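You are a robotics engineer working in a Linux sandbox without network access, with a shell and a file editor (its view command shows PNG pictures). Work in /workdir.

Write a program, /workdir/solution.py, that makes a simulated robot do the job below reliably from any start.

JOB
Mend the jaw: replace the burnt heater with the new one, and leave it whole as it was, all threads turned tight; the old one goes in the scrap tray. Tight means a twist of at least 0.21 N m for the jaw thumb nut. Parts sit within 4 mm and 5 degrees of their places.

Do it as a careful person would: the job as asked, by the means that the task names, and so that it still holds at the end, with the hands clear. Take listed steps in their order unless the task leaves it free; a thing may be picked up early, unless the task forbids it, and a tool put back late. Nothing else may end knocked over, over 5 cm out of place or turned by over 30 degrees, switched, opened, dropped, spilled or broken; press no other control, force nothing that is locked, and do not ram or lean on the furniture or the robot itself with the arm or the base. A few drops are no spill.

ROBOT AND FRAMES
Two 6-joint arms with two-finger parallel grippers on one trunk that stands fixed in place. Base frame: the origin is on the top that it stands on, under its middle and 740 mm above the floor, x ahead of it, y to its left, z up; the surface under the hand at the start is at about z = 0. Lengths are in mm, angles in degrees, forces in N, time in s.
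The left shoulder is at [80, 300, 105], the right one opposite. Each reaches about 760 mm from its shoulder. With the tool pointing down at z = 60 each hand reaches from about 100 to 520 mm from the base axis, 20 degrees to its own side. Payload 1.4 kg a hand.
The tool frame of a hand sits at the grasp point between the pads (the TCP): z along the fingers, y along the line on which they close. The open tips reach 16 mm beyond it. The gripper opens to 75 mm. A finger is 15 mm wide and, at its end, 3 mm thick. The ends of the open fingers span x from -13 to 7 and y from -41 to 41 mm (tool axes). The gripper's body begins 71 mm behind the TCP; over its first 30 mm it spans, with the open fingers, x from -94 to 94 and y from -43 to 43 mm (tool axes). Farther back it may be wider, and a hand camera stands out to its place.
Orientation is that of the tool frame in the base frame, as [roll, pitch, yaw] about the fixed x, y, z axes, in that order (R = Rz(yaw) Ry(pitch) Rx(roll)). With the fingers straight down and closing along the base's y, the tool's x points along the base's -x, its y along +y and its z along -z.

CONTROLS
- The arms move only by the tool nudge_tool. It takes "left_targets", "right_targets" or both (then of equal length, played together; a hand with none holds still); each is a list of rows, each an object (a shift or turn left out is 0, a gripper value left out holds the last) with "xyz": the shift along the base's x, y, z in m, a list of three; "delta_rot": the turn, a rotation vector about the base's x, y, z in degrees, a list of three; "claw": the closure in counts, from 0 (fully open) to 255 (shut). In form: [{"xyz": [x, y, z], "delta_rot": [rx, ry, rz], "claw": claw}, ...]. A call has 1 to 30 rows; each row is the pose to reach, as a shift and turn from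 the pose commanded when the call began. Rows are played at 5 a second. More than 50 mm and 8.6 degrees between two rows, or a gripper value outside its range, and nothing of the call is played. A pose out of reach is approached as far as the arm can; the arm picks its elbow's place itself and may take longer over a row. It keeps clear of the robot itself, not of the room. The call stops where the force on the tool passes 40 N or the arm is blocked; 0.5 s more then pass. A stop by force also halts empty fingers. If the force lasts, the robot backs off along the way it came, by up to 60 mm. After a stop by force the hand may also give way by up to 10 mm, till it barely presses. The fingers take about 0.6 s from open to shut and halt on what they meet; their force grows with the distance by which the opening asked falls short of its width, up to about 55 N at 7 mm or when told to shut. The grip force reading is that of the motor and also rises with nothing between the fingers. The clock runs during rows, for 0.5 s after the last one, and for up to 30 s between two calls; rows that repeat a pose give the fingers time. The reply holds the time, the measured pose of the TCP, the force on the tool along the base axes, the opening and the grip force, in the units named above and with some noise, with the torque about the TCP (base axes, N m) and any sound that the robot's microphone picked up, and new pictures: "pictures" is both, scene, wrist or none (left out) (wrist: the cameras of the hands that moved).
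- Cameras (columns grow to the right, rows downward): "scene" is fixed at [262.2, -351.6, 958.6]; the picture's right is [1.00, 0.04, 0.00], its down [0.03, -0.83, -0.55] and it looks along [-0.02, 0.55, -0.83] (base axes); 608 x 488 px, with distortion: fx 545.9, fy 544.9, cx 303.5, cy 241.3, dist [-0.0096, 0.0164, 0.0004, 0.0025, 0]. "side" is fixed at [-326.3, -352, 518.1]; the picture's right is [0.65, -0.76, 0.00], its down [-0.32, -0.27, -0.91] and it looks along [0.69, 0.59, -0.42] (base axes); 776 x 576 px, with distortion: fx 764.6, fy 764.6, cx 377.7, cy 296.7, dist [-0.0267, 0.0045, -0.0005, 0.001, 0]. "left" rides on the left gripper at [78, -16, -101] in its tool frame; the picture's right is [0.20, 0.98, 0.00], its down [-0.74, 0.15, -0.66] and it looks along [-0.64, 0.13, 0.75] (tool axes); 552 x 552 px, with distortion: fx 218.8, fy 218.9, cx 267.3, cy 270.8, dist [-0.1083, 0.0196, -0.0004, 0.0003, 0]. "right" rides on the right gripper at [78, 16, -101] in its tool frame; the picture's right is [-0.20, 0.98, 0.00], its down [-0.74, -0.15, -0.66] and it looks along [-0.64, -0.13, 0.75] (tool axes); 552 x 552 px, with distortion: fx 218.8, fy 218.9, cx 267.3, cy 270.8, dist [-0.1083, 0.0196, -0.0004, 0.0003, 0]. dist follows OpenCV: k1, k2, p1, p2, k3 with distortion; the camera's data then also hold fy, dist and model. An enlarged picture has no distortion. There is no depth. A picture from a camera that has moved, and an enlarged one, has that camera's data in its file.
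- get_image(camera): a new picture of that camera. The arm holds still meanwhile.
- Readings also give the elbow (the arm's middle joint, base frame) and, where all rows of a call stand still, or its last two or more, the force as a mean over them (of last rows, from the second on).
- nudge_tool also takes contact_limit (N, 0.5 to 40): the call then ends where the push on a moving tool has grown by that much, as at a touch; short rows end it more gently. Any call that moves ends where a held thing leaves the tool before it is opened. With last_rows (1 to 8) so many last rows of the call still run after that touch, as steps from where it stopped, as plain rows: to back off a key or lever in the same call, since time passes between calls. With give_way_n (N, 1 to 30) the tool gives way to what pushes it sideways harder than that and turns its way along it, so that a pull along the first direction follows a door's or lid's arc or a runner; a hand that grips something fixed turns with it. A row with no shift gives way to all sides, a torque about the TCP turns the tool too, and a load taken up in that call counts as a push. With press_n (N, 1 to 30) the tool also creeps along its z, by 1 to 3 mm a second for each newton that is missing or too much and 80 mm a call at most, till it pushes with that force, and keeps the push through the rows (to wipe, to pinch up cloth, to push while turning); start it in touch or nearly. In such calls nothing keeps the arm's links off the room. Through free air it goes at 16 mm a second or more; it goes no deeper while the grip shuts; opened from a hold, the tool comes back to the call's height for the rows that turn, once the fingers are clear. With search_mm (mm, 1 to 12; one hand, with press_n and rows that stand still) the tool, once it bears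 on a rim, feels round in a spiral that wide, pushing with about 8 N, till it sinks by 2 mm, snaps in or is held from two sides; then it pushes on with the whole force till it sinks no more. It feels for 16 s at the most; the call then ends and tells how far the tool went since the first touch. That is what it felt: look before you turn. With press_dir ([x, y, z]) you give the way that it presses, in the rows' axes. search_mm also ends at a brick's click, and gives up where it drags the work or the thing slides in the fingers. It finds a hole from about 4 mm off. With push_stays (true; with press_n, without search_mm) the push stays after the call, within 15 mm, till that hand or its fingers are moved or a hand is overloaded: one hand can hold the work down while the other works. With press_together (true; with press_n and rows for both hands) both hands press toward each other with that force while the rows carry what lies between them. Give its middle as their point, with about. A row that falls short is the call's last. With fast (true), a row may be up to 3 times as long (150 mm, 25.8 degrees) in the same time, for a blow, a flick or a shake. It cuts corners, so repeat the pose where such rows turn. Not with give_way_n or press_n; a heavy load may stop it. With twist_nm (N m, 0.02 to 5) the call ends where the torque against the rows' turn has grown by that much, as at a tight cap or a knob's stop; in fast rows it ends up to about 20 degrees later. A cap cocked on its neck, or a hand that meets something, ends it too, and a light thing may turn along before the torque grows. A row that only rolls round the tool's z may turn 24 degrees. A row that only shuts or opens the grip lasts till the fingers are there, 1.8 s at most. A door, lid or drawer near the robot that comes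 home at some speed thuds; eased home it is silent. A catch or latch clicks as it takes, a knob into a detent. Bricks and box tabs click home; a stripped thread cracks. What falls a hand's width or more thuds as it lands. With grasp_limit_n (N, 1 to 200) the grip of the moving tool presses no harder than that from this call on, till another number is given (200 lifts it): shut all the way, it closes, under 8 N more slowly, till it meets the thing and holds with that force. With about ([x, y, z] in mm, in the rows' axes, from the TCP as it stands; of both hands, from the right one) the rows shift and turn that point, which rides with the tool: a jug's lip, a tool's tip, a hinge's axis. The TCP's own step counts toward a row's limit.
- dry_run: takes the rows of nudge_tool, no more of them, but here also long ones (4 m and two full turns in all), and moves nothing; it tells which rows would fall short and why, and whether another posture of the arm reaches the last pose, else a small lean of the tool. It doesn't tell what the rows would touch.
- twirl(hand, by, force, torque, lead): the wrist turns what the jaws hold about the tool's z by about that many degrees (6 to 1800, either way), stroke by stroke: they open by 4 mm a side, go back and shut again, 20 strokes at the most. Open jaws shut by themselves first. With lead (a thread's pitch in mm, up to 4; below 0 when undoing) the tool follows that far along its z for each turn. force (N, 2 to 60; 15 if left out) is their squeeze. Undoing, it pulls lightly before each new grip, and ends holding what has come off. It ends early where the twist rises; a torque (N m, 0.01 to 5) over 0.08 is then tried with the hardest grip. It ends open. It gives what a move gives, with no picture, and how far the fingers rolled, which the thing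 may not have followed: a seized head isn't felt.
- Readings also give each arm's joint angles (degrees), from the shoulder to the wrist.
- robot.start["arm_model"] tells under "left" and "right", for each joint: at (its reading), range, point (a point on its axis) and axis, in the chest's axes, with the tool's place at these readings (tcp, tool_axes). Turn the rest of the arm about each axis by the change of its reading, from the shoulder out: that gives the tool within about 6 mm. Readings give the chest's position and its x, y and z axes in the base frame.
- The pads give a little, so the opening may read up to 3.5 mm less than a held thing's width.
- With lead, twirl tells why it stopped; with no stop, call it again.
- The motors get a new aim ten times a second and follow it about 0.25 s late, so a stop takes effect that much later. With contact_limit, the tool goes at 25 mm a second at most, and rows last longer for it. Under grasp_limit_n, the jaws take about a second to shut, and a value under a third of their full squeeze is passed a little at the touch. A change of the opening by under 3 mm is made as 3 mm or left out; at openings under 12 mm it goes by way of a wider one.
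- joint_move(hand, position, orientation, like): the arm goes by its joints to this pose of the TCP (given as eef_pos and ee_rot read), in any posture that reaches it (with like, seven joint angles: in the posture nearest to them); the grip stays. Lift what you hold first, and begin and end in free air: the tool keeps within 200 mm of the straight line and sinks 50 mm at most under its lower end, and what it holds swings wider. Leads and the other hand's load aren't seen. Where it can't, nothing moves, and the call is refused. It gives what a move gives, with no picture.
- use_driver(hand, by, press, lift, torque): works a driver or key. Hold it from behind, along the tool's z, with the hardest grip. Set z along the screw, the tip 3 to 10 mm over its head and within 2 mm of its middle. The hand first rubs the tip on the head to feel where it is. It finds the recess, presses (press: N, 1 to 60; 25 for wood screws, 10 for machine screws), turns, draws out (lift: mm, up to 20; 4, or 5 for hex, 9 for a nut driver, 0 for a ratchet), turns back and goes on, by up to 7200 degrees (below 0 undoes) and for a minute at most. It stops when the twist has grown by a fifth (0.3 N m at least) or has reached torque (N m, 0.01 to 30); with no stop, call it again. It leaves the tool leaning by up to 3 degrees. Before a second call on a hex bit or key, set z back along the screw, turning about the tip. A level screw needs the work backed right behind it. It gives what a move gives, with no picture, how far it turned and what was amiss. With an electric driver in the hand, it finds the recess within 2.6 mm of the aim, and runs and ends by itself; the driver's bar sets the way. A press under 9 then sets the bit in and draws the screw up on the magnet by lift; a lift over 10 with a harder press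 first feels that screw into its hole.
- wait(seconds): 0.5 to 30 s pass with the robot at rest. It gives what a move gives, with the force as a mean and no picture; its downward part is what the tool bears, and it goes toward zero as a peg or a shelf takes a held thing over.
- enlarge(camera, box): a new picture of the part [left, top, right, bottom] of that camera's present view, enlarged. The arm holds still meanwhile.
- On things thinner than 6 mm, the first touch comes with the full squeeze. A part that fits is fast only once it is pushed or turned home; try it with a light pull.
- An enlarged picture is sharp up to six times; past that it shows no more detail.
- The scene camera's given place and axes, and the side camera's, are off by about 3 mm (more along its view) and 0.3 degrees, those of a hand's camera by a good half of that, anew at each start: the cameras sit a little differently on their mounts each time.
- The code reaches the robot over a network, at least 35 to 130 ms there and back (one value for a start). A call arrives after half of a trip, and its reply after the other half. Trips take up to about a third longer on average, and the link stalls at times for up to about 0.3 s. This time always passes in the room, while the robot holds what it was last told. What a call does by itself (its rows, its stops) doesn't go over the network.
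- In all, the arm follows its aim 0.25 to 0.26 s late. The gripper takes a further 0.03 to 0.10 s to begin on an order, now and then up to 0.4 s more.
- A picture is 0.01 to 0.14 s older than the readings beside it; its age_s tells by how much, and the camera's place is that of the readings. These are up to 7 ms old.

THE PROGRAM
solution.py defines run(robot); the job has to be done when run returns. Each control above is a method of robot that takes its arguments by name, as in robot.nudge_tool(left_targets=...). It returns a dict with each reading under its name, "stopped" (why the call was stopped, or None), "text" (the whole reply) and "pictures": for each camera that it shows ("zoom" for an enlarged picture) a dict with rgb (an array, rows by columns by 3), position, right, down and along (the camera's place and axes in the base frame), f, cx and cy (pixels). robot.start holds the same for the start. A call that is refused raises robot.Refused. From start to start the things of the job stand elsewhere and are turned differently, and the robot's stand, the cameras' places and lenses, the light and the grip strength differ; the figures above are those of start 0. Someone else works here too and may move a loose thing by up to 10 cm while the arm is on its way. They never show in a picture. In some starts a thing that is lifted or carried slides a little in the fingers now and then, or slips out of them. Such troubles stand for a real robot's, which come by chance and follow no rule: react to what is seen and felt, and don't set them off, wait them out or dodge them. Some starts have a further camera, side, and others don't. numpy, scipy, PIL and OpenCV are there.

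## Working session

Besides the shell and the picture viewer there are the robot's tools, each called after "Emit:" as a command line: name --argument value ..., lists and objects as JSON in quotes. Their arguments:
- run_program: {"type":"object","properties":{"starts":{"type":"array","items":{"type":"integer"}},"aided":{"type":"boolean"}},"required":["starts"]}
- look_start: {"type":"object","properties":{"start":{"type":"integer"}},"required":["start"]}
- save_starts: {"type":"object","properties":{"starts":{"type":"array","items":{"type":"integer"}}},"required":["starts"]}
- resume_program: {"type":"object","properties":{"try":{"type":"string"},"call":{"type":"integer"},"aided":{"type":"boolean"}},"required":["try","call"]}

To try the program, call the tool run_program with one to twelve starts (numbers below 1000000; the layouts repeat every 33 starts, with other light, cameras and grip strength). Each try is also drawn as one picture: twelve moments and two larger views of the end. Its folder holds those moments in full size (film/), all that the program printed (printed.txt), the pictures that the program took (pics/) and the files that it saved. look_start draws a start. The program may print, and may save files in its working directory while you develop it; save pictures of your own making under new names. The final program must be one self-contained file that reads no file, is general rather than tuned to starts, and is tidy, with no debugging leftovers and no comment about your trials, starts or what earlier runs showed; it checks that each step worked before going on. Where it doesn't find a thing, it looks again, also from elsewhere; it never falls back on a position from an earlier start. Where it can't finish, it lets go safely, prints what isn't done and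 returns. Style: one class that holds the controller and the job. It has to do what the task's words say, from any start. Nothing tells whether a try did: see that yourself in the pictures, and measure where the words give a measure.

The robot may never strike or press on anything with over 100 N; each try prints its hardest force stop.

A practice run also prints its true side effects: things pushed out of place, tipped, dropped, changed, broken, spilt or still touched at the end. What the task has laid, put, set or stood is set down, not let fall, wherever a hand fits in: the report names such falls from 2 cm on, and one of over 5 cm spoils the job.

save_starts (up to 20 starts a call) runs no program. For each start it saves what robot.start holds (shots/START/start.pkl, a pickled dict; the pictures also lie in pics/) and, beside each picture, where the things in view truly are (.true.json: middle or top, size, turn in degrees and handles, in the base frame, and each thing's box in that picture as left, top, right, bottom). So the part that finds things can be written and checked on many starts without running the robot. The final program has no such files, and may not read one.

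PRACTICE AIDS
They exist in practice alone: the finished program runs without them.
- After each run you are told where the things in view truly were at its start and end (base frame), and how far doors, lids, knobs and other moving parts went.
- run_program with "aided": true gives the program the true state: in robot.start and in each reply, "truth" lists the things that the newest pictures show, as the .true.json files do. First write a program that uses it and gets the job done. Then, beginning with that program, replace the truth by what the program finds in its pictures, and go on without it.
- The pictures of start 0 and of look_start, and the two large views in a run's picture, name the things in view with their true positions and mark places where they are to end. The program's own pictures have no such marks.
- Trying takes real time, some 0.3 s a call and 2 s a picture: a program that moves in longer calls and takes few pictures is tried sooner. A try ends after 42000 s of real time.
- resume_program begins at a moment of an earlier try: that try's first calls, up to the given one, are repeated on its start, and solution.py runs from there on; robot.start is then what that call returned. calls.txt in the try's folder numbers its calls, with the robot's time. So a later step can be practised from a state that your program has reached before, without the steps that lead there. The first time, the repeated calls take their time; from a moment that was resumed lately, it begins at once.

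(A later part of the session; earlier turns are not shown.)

```bash
cd /workdir && sed -n 400,800p src/6_job.py
```

```text
                        + abs(heading(self.arm, goal @ grasp) - start) / 60)

    def choose_grasp(self, name, goals):
        """The grasp, in the part's axes, that suits its present place and, if possible, one of the goals."""
        def cost_of(grasp):
            cost = self.awkwardness(name, self.places[name] @ grasp)
            return cost + (min(self.choose_goal(name, grasp, goals)[0], 50) if goals and cost < math.inf else 0)

        grasp = cheapest(GRIPS[name].grasps, cost_of)[1]
        if grasp is None:
            raise InterruptedError(f'the {name} lies where the hand cannot take it')
        return grasp

    def best_of(self, goals):
        """The goal to which the held part is brought."""
        goal = self.choose_goal(self.held, inv(self.in_hand), goals)[1]
        if goal is None:
            raise InterruptedError(f'the {self.held} cannot be put down in this grasp')
        return goal

    def near_jaw(self, T, mm=90):
        return norm((T - self.places['jaw'])[:2, 3]) < mm

    def pick(self, name, goals=()):
        """Takes a part up, in a grasp that suits its goals."""
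        grasp = self.choose_grasp(name, goals)
        self.open(GRIPS[name].opening)
        self.travel(self.leant(backed(self.places[name] @ grasp, 40)))
        seated = self.is_seated(name)
        for slack, height in ((15, 18), (4, 12)):
            if self.near_jaw(self.tool()):
                self.take_fix()
            elif seated and self.measure('rest', slack + 8):
                self.places[name] = self.places['rest'] @ ON_REST
            if not self.measure(name, slack):
                raise InterruptedError(f'the {name} is not where it was')
            target = self.places[name] @ grasp
            self.settle(backed(target, height), within=1.2)
        if KINDS[name].shape is HEATER and not seated:  # its height has to be felt
            self.places[name] = raised(self.places[name], self.lower(raised(target, -2), 12))
            self.rise(2)
        elif self.lower(target, 0) > 8:
            raise InterruptedError(f'the fingers met something above the {name}')
        self.shut(name)
        self.rise(16)

    def hold_over(self, goal, height, within):
        """Brings the held part over its goal, by what the camera sees of both."""
        for _ in range(4):
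            self.settle(raised(goal, height) @ inv(self.in_hand), within * 0.7)
            if self.near_jaw(self.tool()):
                self.take_fix()
            if not self.measure(self.held):
                self.measure(self.held, 12)
            if norm(gap(self.place_of(self.held), raised(goal, height))[[0, 1, 5]]) < within:
                break

    def carry_over(self, goal, height):
        """Carries the held part over its goal. The bar crosses the jaw's edge lengthwise, so it cannot tip over it."""
        jaw, tool = self.places['jaw'], self.tool()
        if self.held == 'bar' and self.near_jaw(tool, 45) != self.near_jaw(goal, 45):
            turn = wrap(bearing(jaw[:, 1]) - bearing(tool[:, 1]) + 90)
            self.travel(stepped(tool, np.r_[jaw[:3, 3] + 114 * UP - tool[:3, 3], 0, 0, turn]))
        self.travel(self.leant(raised(goal, height) @ inv(self.in_hand)))
        self.hold_over(goal, height, 3)

    def insert(self, goal, height):
        """Lowers the held part into a close fit from so high above it, and checks by touch that it got there."""
        self.carry_over(goal, height + 12)
        for _ in range(2):
            self.hold_over(goal, height, 1.2)
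            if self.lower(goal @ inv(self.in_hand), 4) < 3.5:
                return
            self.rise(6)
        raise InterruptedError(f'the {self.held} did not go down')

    def let_go(self):
        """Opens the fingers, takes them off the part and looks where it lies."""
        name = self.held
        self.open(GRIPS[name].opening)
        self.rise(30)
        if self.near_jaw(self.tool()):
            self.take_fix(parts=())
        if not self.measure(name, 8):
            raise InterruptedError(f'the {name} is not where it was put')

    def set_down(self, goal, height):
        """Lowers the held part from so high above its goal till it is borne, and lets go."""
        self.carry_over(goal, height)
        if self.lower(goal @ inv(self.in_hand), 15) > 15:
            self.rise(height)
            raise InterruptedError(f'the {self.held} did not go down')
        self.let_go()

    def free_places(self, name):
        """Other poses on the table in front of the jaw in which a part has room, each with its cost."""
        kind, jaw, here = KINDS[name], self.places['jaw'], self.place_of(name)
        things = union(self.things(name), placed(kind.shape, levelled(here)))
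        if name in STUDS and self.is_home('bar'):
            things = union(things, placed(BAR.shape, jaw @ pose((0, -140, 0), 90 * UP)))
        places = []
        for yaw, cost in GRIPS[name].yaws.items():
            found = []
            for x, y in itertools.product(range(-240, 241, 30), range(-90, -200, -25)):
                place = jaw @ pose((x, y, 0), yaw * UP) @ kind.ways[0]
                room = clearance(placed(kind.shape, place), things, 35)
                if room > 22 and norm((place[:3, 3] - self.arm.points[0])[:2]) > 150:
                    found.append((cost + norm((place - here)[:2, 3]) / 25 + (35 - room) / 10, place))
            places += sorted(found, key=itemgetter(0))[:30 // len(GRIPS[name].yaws)]
        return places

    def nut_goals(self, name, places):
        """How the held nut is set down: upright if it can be, else so that it can be taken more squarely next time."""
        def cost_of(option):
            goal, fallen, least = option
            cost = self.choose_goal(name, inv(self.in_hand), [(0, goal)])[0]
            if cost < math.inf:
                cost += cheapest(NUT_GRIP.grasps, lambda grasp: self.awkwardness(name, fallen @ grasp))[0] - least
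            return cost

        options = []
        for tilt, final in NUT_TILTS.items():
            way, fallen = grounded(NUT_SHAPE, (0, tilt, 0)), grounded(NUT_SHAPE, (0, final, 0))
            least = max(abs(final) - 37, 0) / 2  # the lean that the next grasp is bound to have costs this much
            for (cost, place), yaw in itertools.product(places, range(0, 360, 30)):
                spot = pose(place[:3, 3], (outward(self.arm, place) + yaw) * UP)
                options.append((cost + least + abs(tilt - final) / 6, (spot @ way, spot @ fallen, least)))
        best = cheapest(options, cost_of)[1]
        return [(0, best[0])] if best else []

    def park(self, name):
        """Sets a part down on the table."""
        goals = self.free_places(name)
        if name != self.held:
            self.pick(name, () if name in STUDS else goals)
        self.set_down(self.best_of(self.nut_goals(name, goals) if name in STUDS else goals), 20)

    def fetch(self, name, goals=()):
        """Takes a part up squarely; one that lies askew is first set down on the table."""
        for _ in range(4):
            level = slant(self.places[name][:3, 2]) < 8
            self.pick(name, goals if level else ())
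            if level and (name not in STUDS or slant(-self.in_hand[:3, 2]) < 8):
                return
            self.park(name)
        raise InterruptedError(f'the {name} cannot be taken squarely')

    def facing(self, goal, yaw):
        """The goal of a held nut, turned about its axis so that the hand faces so far from straight outward."""
        now = heading(self.arm, self.tool()) - bearing(self.place_of(self.held)[:, 0])
        return pose(goal[:3, 3], (outward(self.arm, goal) + yaw - now) * UP)

    # ---------------------------------------------------------------- the threads

    def nut_height(self, name):
        return (self.place_of(name) - self.home(name))[2, 3]

    def over_nut(self, name, yaw):
        """The hand's pose on a nut that is on its stud, facing so far from straight outward."""
        home = self.home(name)
        return hand_pose(home[:3, 3] + (self.nut_height(name) + 19) * UP, outward(self.arm, home) + yaw)

    def straddle(self, name, yaw):
        """Puts the open fingers round a nut on its stud; tells how high over its seat the nut stands."""
        self.open(GRIPS[name].opening)
        if norm(gap(self.tool(), self.over_nut(name, yaw))[:3]) > 8:
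            self.travel(self.leant(raised(self.over_nut(name, yaw), 32)))
            self.take_fix(10)
            self.settle(raised(self.over_nut(name, yaw), 20), within=1.5)
        else:
            if self.doubt_at(self.tool()) > 0.6:
                self.take_fix()
            self.roll(heading(self.arm, self.over_nut(name, yaw)) - heading(self.arm, self.tool()))
        self.settle(self.over_nut(name, yaw), within=1.8)
        self.take_fix()
        if not self.measure(name) or not self.is_seated(name):
            raise InterruptedError(f'the {name} is not on its stud')
        self.places[name] = raised(self.home(name), self.nut_height(name))
        return self.nut_height(name)

    def unscrew(self, name):
        """Turns a nut until a light pull lifts it off its stud; ends holding it."""
        for _ in range(25):
            height = self.straddle(name, -STROKE / 2)
            self.shut(name, None if height > 1 else 200)
            self.roll(STROKE, rise=PITCH * STROKE / 360)
            if height > LOOSE - 2:
                before = self.tool()
                self.follow([raised(before, 9)], mm=1.5, contact_limit=9)
                if self.measure(name, 8) and self.nut_height(name) > height + 5:
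                    return
                self.follow([before])
        raise RuntimeError(f'the {name} does not come off')

    def tighten(self, name):
        """Turns a nut that is nearly down until the pads slip on it; tells whether that took a twist to spare."""
        self.shut(name)
        self.roll(30 - STROKE, rise=-0.7, rate=9, twist_nm=0.2)
        twists = []
        for _ in range(6):
            self.roll(-4)
            twists.append(self.readings[f'{self.hand}_torque'][2])
            if len(twists) > 1 and not 0.12 < np.mean(twists[-2:]) < 0.55:
                break
        print(f'{name}: twist {np.mean(twists[-4:]):.2f} N m')
        return np.mean(twists[-4:]) > TIGHT

    # ---------------------------------------------------------------- the steps

    def use(self, hand):
        self.hand, self.arm = hand, arm_of(self.robot.start, hand)
        self.note(self.robot.wait(seconds=0.5))

    def survey(self):
        """Finds the jaw, takes the arm nearest to it, and finds the new heater and the tray."""
        for hand in HANDS:
            self.use(hand)
            start = self.tool()
            around = [hand_pose(start[:3, 3] + 110 * UP, yaw, 20) for yaw in (0, -50, 50)]
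            found = self.find('jaw', CLOSED_JAW, (300, 0), 520, [None, *around], sure=0)
            if norm(gap(self.tool(), start)) > 5:
                self.travel(start)
            if found:
                break
        else:
            raise RuntimeError('the jaw was not found')
        self.places['jaw'] = jaw = levelled(self.places['jaw'])
        self.places.update({name: self.home(name) for name in ('bar', 'burnt heater', *STUDS)})
        self.use(min(HANDS, key=lambda hand: norm(arm_of(self.robot.start, hand).points[0] - jaw[:3, 3])))
        calibrated = self.calibrate_eye()
        for lookout in self.lookouts(((0, -15, 0), (-40, -50, 30), (40, -50, -30))):
            self.travel(self.leant(raised(lookout, -20)))
            calibrated = calibrated or self.calibrate_eye()
            if calibrated and self.take_fix(30, parts=('bar', 'burnt heater', *STUDS)):
                break
        else:
            raise RuntimeError('the jaw cannot be made out from the hand')
        self.find_leaflet()
        self.find_big('rest', FULL_REST)
        self.places['new heater'] = self.places['rest'] @ ON_REST
        self.find_big('tray', TRAY)

    def take_off(self, name):
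        """Takes a nut or the bar off the jaw and sets it down in front of it."""
        if name in STUDS and self.is_seated(name):
            self.unscrew(name)
        part, jaw = placed(KINDS[name].shape, self.place_of(name)), placed(CLOSED_JAW.shape, self.places['jaw'])
        if name == self.held or clearance(part, jaw) < 8:
            self.park(name)

    def in_tray(self, name):
        ends = apply(inv(self.places['tray']) @ self.places[name], [(-55, 0, 0), (105, 0, 0)])
        return (np.abs(ends) < (106, 56, 28)).all()

    def tray_places(self):
        return [(0, self.places['tray'] @ pose(turn=yaw * UP) @ pose((-25, 0, 14.5))) for yaw in (0, 180)]

    def scrap(self, name):
        if self.in_tray(name):
            return
        self.fetch(name, self.tray_places())
        self.travel(self.leant(raised(self.best_of(self.tray_places()), 50) @ inv(self.in_hand)))
        if not self.measure('tray', 25):
            self.find_big('tray', TRAY)
        self.set_down(self.best_of(self.tray_places()), 39)
        self.measure('tray', 8)
        if not self.in_tray(name):
            raise InterruptedError(f'the {name} does not lie in the tray')

    def stand_back(self):
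        """Takes the hand to where it sees the jaw from in front."""
        self.travel(self.leant(self.lookouts([(0, -60, 0)])[0]))
        self.take_fix(parts=())

    def is_in_groove(self, name):
        """Whether the heater is in its place as seen from the side, where both of its ends show."""
        self.stand_back()
        return self.measure(name, 30) and self.is_home(name)

    def lay_in(self, name):
        """Lays the heater in the groove a little short of its end, and slides it home."""
        home = self.home(name)
        self.fetch(name, [(0, home)])
        self.insert(self.best_of([(0, home)]) @ pose((4.5, 0, 0)), 12)
        self.follow([pose(home[:3, :3] @ (-9, 0, 0.7)) @ self.tool()], mm=1.5, contact_limit=8)
        self.in_hand = inv(self.tool()) @ home
        self.let_go()
        if not (self.is_home(name, mm=2.5) and self.is_in_groove(name)):
            raise InterruptedError(f'the {name} does not lie in its groove')

    def close(self, name):
        """Lowers the bar over its studs onto the heater, which a mishap may have shifted."""
        if self.tries:
            self.take_off(name)
            if not self.is_in_groove('new heater'):
                self.seek('new heater')
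                self.persist(self.lay_in, 'new heater')
        self.fetch(name, [(0, self.home(name))])
        self.insert(self.best_of([(0, self.home(name))]), 27)
        self.in_hand = inv(self.tool()) @ self.home(name)
        self.let_go()
        if not self.is_home(name, mm=2.5):
            raise InterruptedError(f'the {name} does not sit on the jaw')

    def screw_on(self, name):
        """Starts a nut on its stud under a light push, runs it down with a light grip and tightens it."""
        if not self.is_seated(name):
            self.fetch(name)
            self.insert(self.facing(raised(self.home(name), LOOSE), STROKE / 2), 7)
            self.roll(-STROKE, rise=-3)
        heights = []
        for _ in range(25):
            heights.append(self.straddle(name, STROKE / 2))
            stalled = len(heights) > 4 and heights[-1] > heights[-5] - 1
            if heights[-1] < (2.5 if stalled else 1):
                if self.tighten(name):
                    return
            elif stalled:
                self.unscrew(name)
                raise InterruptedError(f'the {name} does not run down its thread')
            else:
                self.shut(name, 20)
                self.roll(-STROKE, rise=-1.5)
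        raise RuntimeError(f'the {name} does not get tight')

    def is_carrying(self):
        """Whether the hand holds a part that is clear of its seat in the jaw."""
        return self.held and norm(gap(self.home(self.held), self.place_of(self.held))[:3]) > LOOSE + 1

    def recover(self, name):
        """After a mishap, sets the part down if it is still carried, or else gets clear and finds it again."""
        if self.is_carrying():
            self.rise(12)
            self.measure(name, 12)
            self.park(name)
        else:
            self.open(GRIPS[name].opening)
            self.rise(25)
            self.seek(name)

    def persist(self, step, name):
        """Does a step with a part, and begins it anew after each mishap."""
        for self.tries in range(10):
            try:
                if self.tries:
                    self.recover(name)
                return step(name)
            except self.mishaps as mishap:
                print(mishap)
        raise RuntimeError(f'too many mishaps with the {name}')

    def withdraw(self):
        self.open(NUT_GRIP.opening)
        self.rise(45)
        self.stand_back()
        for name in ('bar', *STUDS):
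            if not self.measure(name) or not self.is_home(name, mm=4, degrees=6):
                raise RuntimeError(f'the {name} is not in its place')

    def give_up(self):
        """Sets down what is carried, in a free place or else right there, and takes the open hand away."""
        with contextlib.suppress(*self.mishaps):
            if self.is_carrying():
                self.park(self.held)
        with contextlib.suppress(*self.mishaps):
            if self.is_carrying():
                self.lower(raised(self.tool(), -self.place_of(self.held)[2, 3]), 15)
            self.open(max(self.opening(), NUT_GRIP.opening))
            self.rise(50)

    def mend(self):
        """Does the steps in their order; where one fails, it tells what is left undone."""
        steps = [*((self.take_off, name) for name in (*STUDS, 'bar')), (self.scrap, 'burnt heater'),
                 (self.lay_in, 'new heater'), (self.close, 'bar'), *((self.screw_on, name) for name in STUDS)]
        try:
            self.survey()
            while steps:
                self.persist(*steps[0])
                del steps[0]
            self.withdraw()
            print('The jaw is mended.')
        except (RuntimeError, *self.mishaps) as reason:
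            print(f'The jaw is not mended: {reason}.')
            for step, name in steps:
                print(f"Not done: {step.__name__.replace('_', ' ')} ({name})")
            self.give_up()


def run(robot):
    JawMender(robot).mend()
```

```bash
cd /workdir && cat dev/s_nuts.py && cat dev/harness.py && cat dev/brief.sh
```

```text
def script(job, checkpoint):
    """Carries the nuts to their studs and back again and again, with a drop injected each time."""
    DEV.rng = np.random.default_rng(zlib.crc32(str(job.robot.start['left_force']).encode()) + 3)
    fresh = [0]
    def drop(job):
        fresh[0] -= 1
        return fresh[0] == 0
    DEV.drop = drop
    n = [0]
    def step(f, name, nth=0):
        n[0] += 1; log('==', n[0], f.__name__, name); fresh[0] = nth; DEV.countdown = None; t = job.readings['clock']
        job.persist(f, name); checkpoint(n[0] + 1); print('   step', n[0], 'took', round(job.readings['clock'] - t), 'tries', job.tries)
    def there_and_back(name):
        job.fetch(name)
        job.carry_over(job.facing(raised(job.home(name), LOOSE), STROKE / 2), 19)
        job.park(name)
    job.survey()
    step(job.take_off, 'first nut'); step(job.take_off, 'second nut')
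    for k in range(8):
        if job.readings['clock'] > 3000: break
        step(there_and_back, list(STUDS)[k % 2], 1 + int(DEV.rng.random() < 0.4))
    print('all done')


# ================================================================ development harness (not in the final program)
import base64, pickle, time, traceback, zlib
np.set_printoptions(precision=2, suppress=True, linewidth=250)
FITS = []
_fit_shape = fit_shape
def fit_shape(picture, shape, guess, slack, spread, others=NOTHING):
    fit = _fit_shape(picture, shape, guess, slack, spread, others)
    if DEV.pic[0] is not picture:
        DEV.pic = picture, cv2.imencode('.jpg', picture.rgb, [1, 93])[1], {k: v for k, v in vars(picture).items() if k not in ('rgb', 'tones')}
    if DEV.oth[0] is not others:
        DEV.oth = others, [(a.astype(np.float32), b, c) for a, b, c in others.solids]
    if DEV.tag == 'find' and FITS and FITS[-1]['jpg'] is DEV.pic[1]:
        if merit(fit) > merit(Fit(*FITS[-1]['fit'])): FITS.pop()
        else: return fit
    FITS.append(dict(jpg=DEV.pic[1], p=DEV.pic[2], shape=(shape.edges.astype(np.float32), shape.solids), guess=guess, slack=slack, spread=spread, others=DEV.oth[1], fit=tuple(fit), tag=DEV.tag))
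    DEV.last = f'[fit {len(FITS)-1} sup {fit.support:.2f} len {fit.length:.0f} d {gap(guess, fit.pose)}]'
    return fit
_convincing = convincing
def convincing(picture, kind, fit, others, share):
    points = apply(fit.pose, kind.shape.edges[::4, :3])
    shows = inside(picture, project(picture, points)) & ~hidden_by(others, points, picture.pose[:3, 3])
    v = _convincing(picture, kind, fit, others, share)
    DEV.last += f' like {likeness(picture, kind.patches, fit.pose, others):.2f} shows {shows.mean():.2f}'
    if share > 0.3: log('     cand', v, f'fit {len(FITS)-1} sup {fit.support:.2f} len {fit.length:.0f} like {likeness(picture, kind.patches, fit.pose, others):.2f} shows {shows.mean():.2f}', DEV.job.tell(fit.pose, kind))
    return v
_scan = scan
def scan(picture, kind, *a, **k):
    t = time.time()
    for score, place in _scan(picture, kind, *a, **k):
        log(f'    scan {score:.2f}', DEV.job.tell(place @ kind.ways[0], kind), f'fit# {len(FITS)} {time.time()-t:.1f}s'); yield score, place
DEV = SimpleNamespace(pic=(None,), oth=(None,), tag='', last='', calls=CALLS0, lines=[], pics=0, countdown=None, drop=lambda job: False, truth=None, rng=np.random.default_rng(0))
def log(*a):
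    DEV.lines.append(' '.join(str(x) for x in a))
class Proxy:
    def __init__(s, robot): s._r = robot; s.start = robot.start; s.Refused = robot.Refused
    def __getattr__(s, name):
        def call(**k):
            if name == 'nudge_tool' and DEV.countdown is not None:
                key = DEV.job.hand + '_targets'; rows = k[key]
                if DEV.countdown < len(rows):
                    rows = rows[:DEV.countdown + 2]; rows[DEV.countdown]['claw'] = round(255 * (1 - (DEV.job.opening() + 12) / 75)); DEV.countdown = None
                    s._r.nudge_tool(**{key: rows}); s._r.wait(seconds=1); DEV.calls += 2
                    k = {key: [{'claw': 255}]}
                else: DEV.countdown -= len(rows)
            r = getattr(s._r, name)(**k); DEV.calls += 1; DEV.pics += name in ('enlarge', 'get_image')
            if name == 'get_image':
                log('   picture', k['camera'], DEV.calls)
                if r.get('truth') and 'jaw' in DEV.job.places:
                    things = r['truth']['things'] if isinstance(r['truth'], dict) else r['truth']
                    try: log('    TRUTH', *[f"{t['name'][-9:]} {apply(inv(DEV.job.places['jaw']), t['centre']).round()} y{wrap(t['yaw'] - bearing(DEV.job.places['jaw'][:, 0])):.0f} t{t['tilt']};" for t in things if 'centre' in t and t['name'] != 'leaflet'])
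                    except Exception: log('    TRUTH', str(things)[:600])
            return r
        return call
class Dev(JawMender):
    def J(s, T):
        U = inv(s.places['jaw']) @ T if 'jaw' in s.places else T
        return U
    def tell(s, T, kind):
        U = s.J(T); return f"J{apply(U, middle_of(kind.shape)).round()} yaw {bearing(U[:,0]):.0f} slant {slant(U[:3,2]):.0f}"
    def follow(s, waypoints, mm=30, **o):
        if s.held and mm == 8 and norm(gap(s.tool(), waypoints[-1])[[0, 1, 5]]) > 50 and DEV.drop(s):
            w = [s.tool(), *waypoints]; n = sum(len(between(s.arm, *ends, mm, 7.5)) for ends in zip(w, w[1:]))
            DEV.countdown = int(DEV.rng.integers(0, n - 1)); log('INJECT', s.held, DEV.countdown, 'of', n)
        if mm in (8, 30) and len(waypoints) > 2: log('    way z', np.array([T[2, 3] for T in waypoints]).round().astype(int))
        return super().follow(waypoints, mm, **o)
    def where(s):
        U = s.J(s.tool()); r = s.readings; h = s.hand
        return f"#{DEV.calls} t{r['clock']} J{U[:3,3]} z{U[:2,2]*57.3} yaw {bearing(U[:,1])-90:.1f} F{r[h+'_force']} Tz {r[h+'_torque'][2]} w{s.opening()} g{r[h+'_grasp_force']}"
    def send(s, steps, claw=None, **o):
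        try: return super().send(steps, claw, **o)
        finally:
            note = [l for l in s.readings['text'].split('\n') if not l.startswith(('left_', 'right_', 'chest', 'clock')) and 'joints allow' not in l]
            log('   ', len(steps), 'rows', steps[-1], '' if claw is None else f'claw {claw}', o or '', '->', s.where(), *[n[:200] for n in note])
    def sightings(s, *a):
        DEV.tag = 'find'
        for x in super().sightings(*a):
            log(f'     rank {x[0]:.2f}'); yield x
    def take_fix(s, *a, **k):
        before = s.tool(); DEV.tag = 'fix'; DEV.last = ''; ok = super().take_fix(*a, **k)
        log('  fix', ok, DEV.last, 'change', gap(before, s.tool())); return ok
    def measure(s, name, *a, **k):
        DEV.tag = name; DEV.last = ''; ok = super().measure(name, *a, **k)
        log('  measure', name, ok, DEV.last, 'J', gap(np.eye(4), s.J(s.place_of(name))), f'in hand {s.in_hand[:3,3]}' if s.held == name else ''); return ok
def traced(name):
    def method(s, *a, **k):
        t0 = time.time(); log(' >', name, *[x for x in a if isinstance(x, (str, int, float))]); DEV.last = ''; DEV.tag = name
        out = getattr(JawMender, name)(s, *a, **k)
        if name == 'calibrate_eye': log(' <', name, DEV.last, gap(np.eye(4), s.eye))
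        if name == 'find' and out: log(' < found', s.tell(s.places[a[0]], a[1]))
        if name == 'find_leaflet': print('leaflet foot', s.J(s.places['leaflet'])[1, 3])
        if name == 'best_of': log(' < goal', s.tell(out, KINDS[s.held]))
        if name == 'choose_grasp': log(' < grasp', gap(np.eye(4), out), 'lean', slant(-out[:3, 2]), f'{time.time()-t0:.1f}s')
        if name == 'lower': log(' < short', round(out, 2))
        return out
    method.__name__ = name; setattr(Dev, name, method)
for _n in TRACED: hasattr(JawMender, _n) and traced(_n)
_print = print
def print(*a):
    log("PRINT", *a); _print(*a)
def run(robot):
    job = Dev(Proxy(robot)) if STATE is None else Dev.__new__(Dev)
    if STATE is not None:
        vars(job).update(pickle.loads(zlib.decompress(base64.b64decode(STATE)))); job.robot = Proxy(robot); job.mishaps = InterruptedError, robot.Refused; job.readings = job.robot.wait(seconds=0.5); job.reading = reading_of(job.readings, job.hand)
    DEV.job = job
    def checkpoint(k):
        state = {a: b for a, b in vars(job).items() if a not in ('robot', 'readings', 'mishaps') and not callable(b)}
        state['lenses'] = {c: SimpleNamespace(**{a: b for a, b in vars(l).items() if a not in ('rgb', 'tones')}) for c, l in job.lenses.items()}
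        pickle.dump((DEV.calls, state), open(f'ckpt_{k}.pkl', 'wb')); open('trace.txt', 'w').write('\n'.join(DEV.lines))
    t0 = time.time()
    try:
        script(job, checkpoint)
    except BaseException:
        log(traceback.format_exc()); print(traceback.format_exc()[-400:])
    finally:
        open('trace.txt', 'w').write('\n'.join(DEV.lines)); pickle.dump(FITS, open('fits.pkl', 'wb'))
        print('calls', DEV.calls, 'pics', DEV.pics, 'clock', job.readings['clock'], 'real', round(time.time() - t0))
#!/bin/bash
# brief.sh RUN STEP [maxlines] [full]
f=$(ls -d /workdir/runs/$1*|head -1)/trace.txt
awk -v s="$2" '/^== /{on=($2==s)} on' $f | { if [ -z "$4" ]; then awk '/INJECT/{go=1} go' | grep -v "rows \[\|^ > travel\|^ > hold_over\|^ > lower\|  fix True\|^ > choose\|^ > best"; else cat; fi; } | cut -c1-${W:-210} | head -${3:-60}
```

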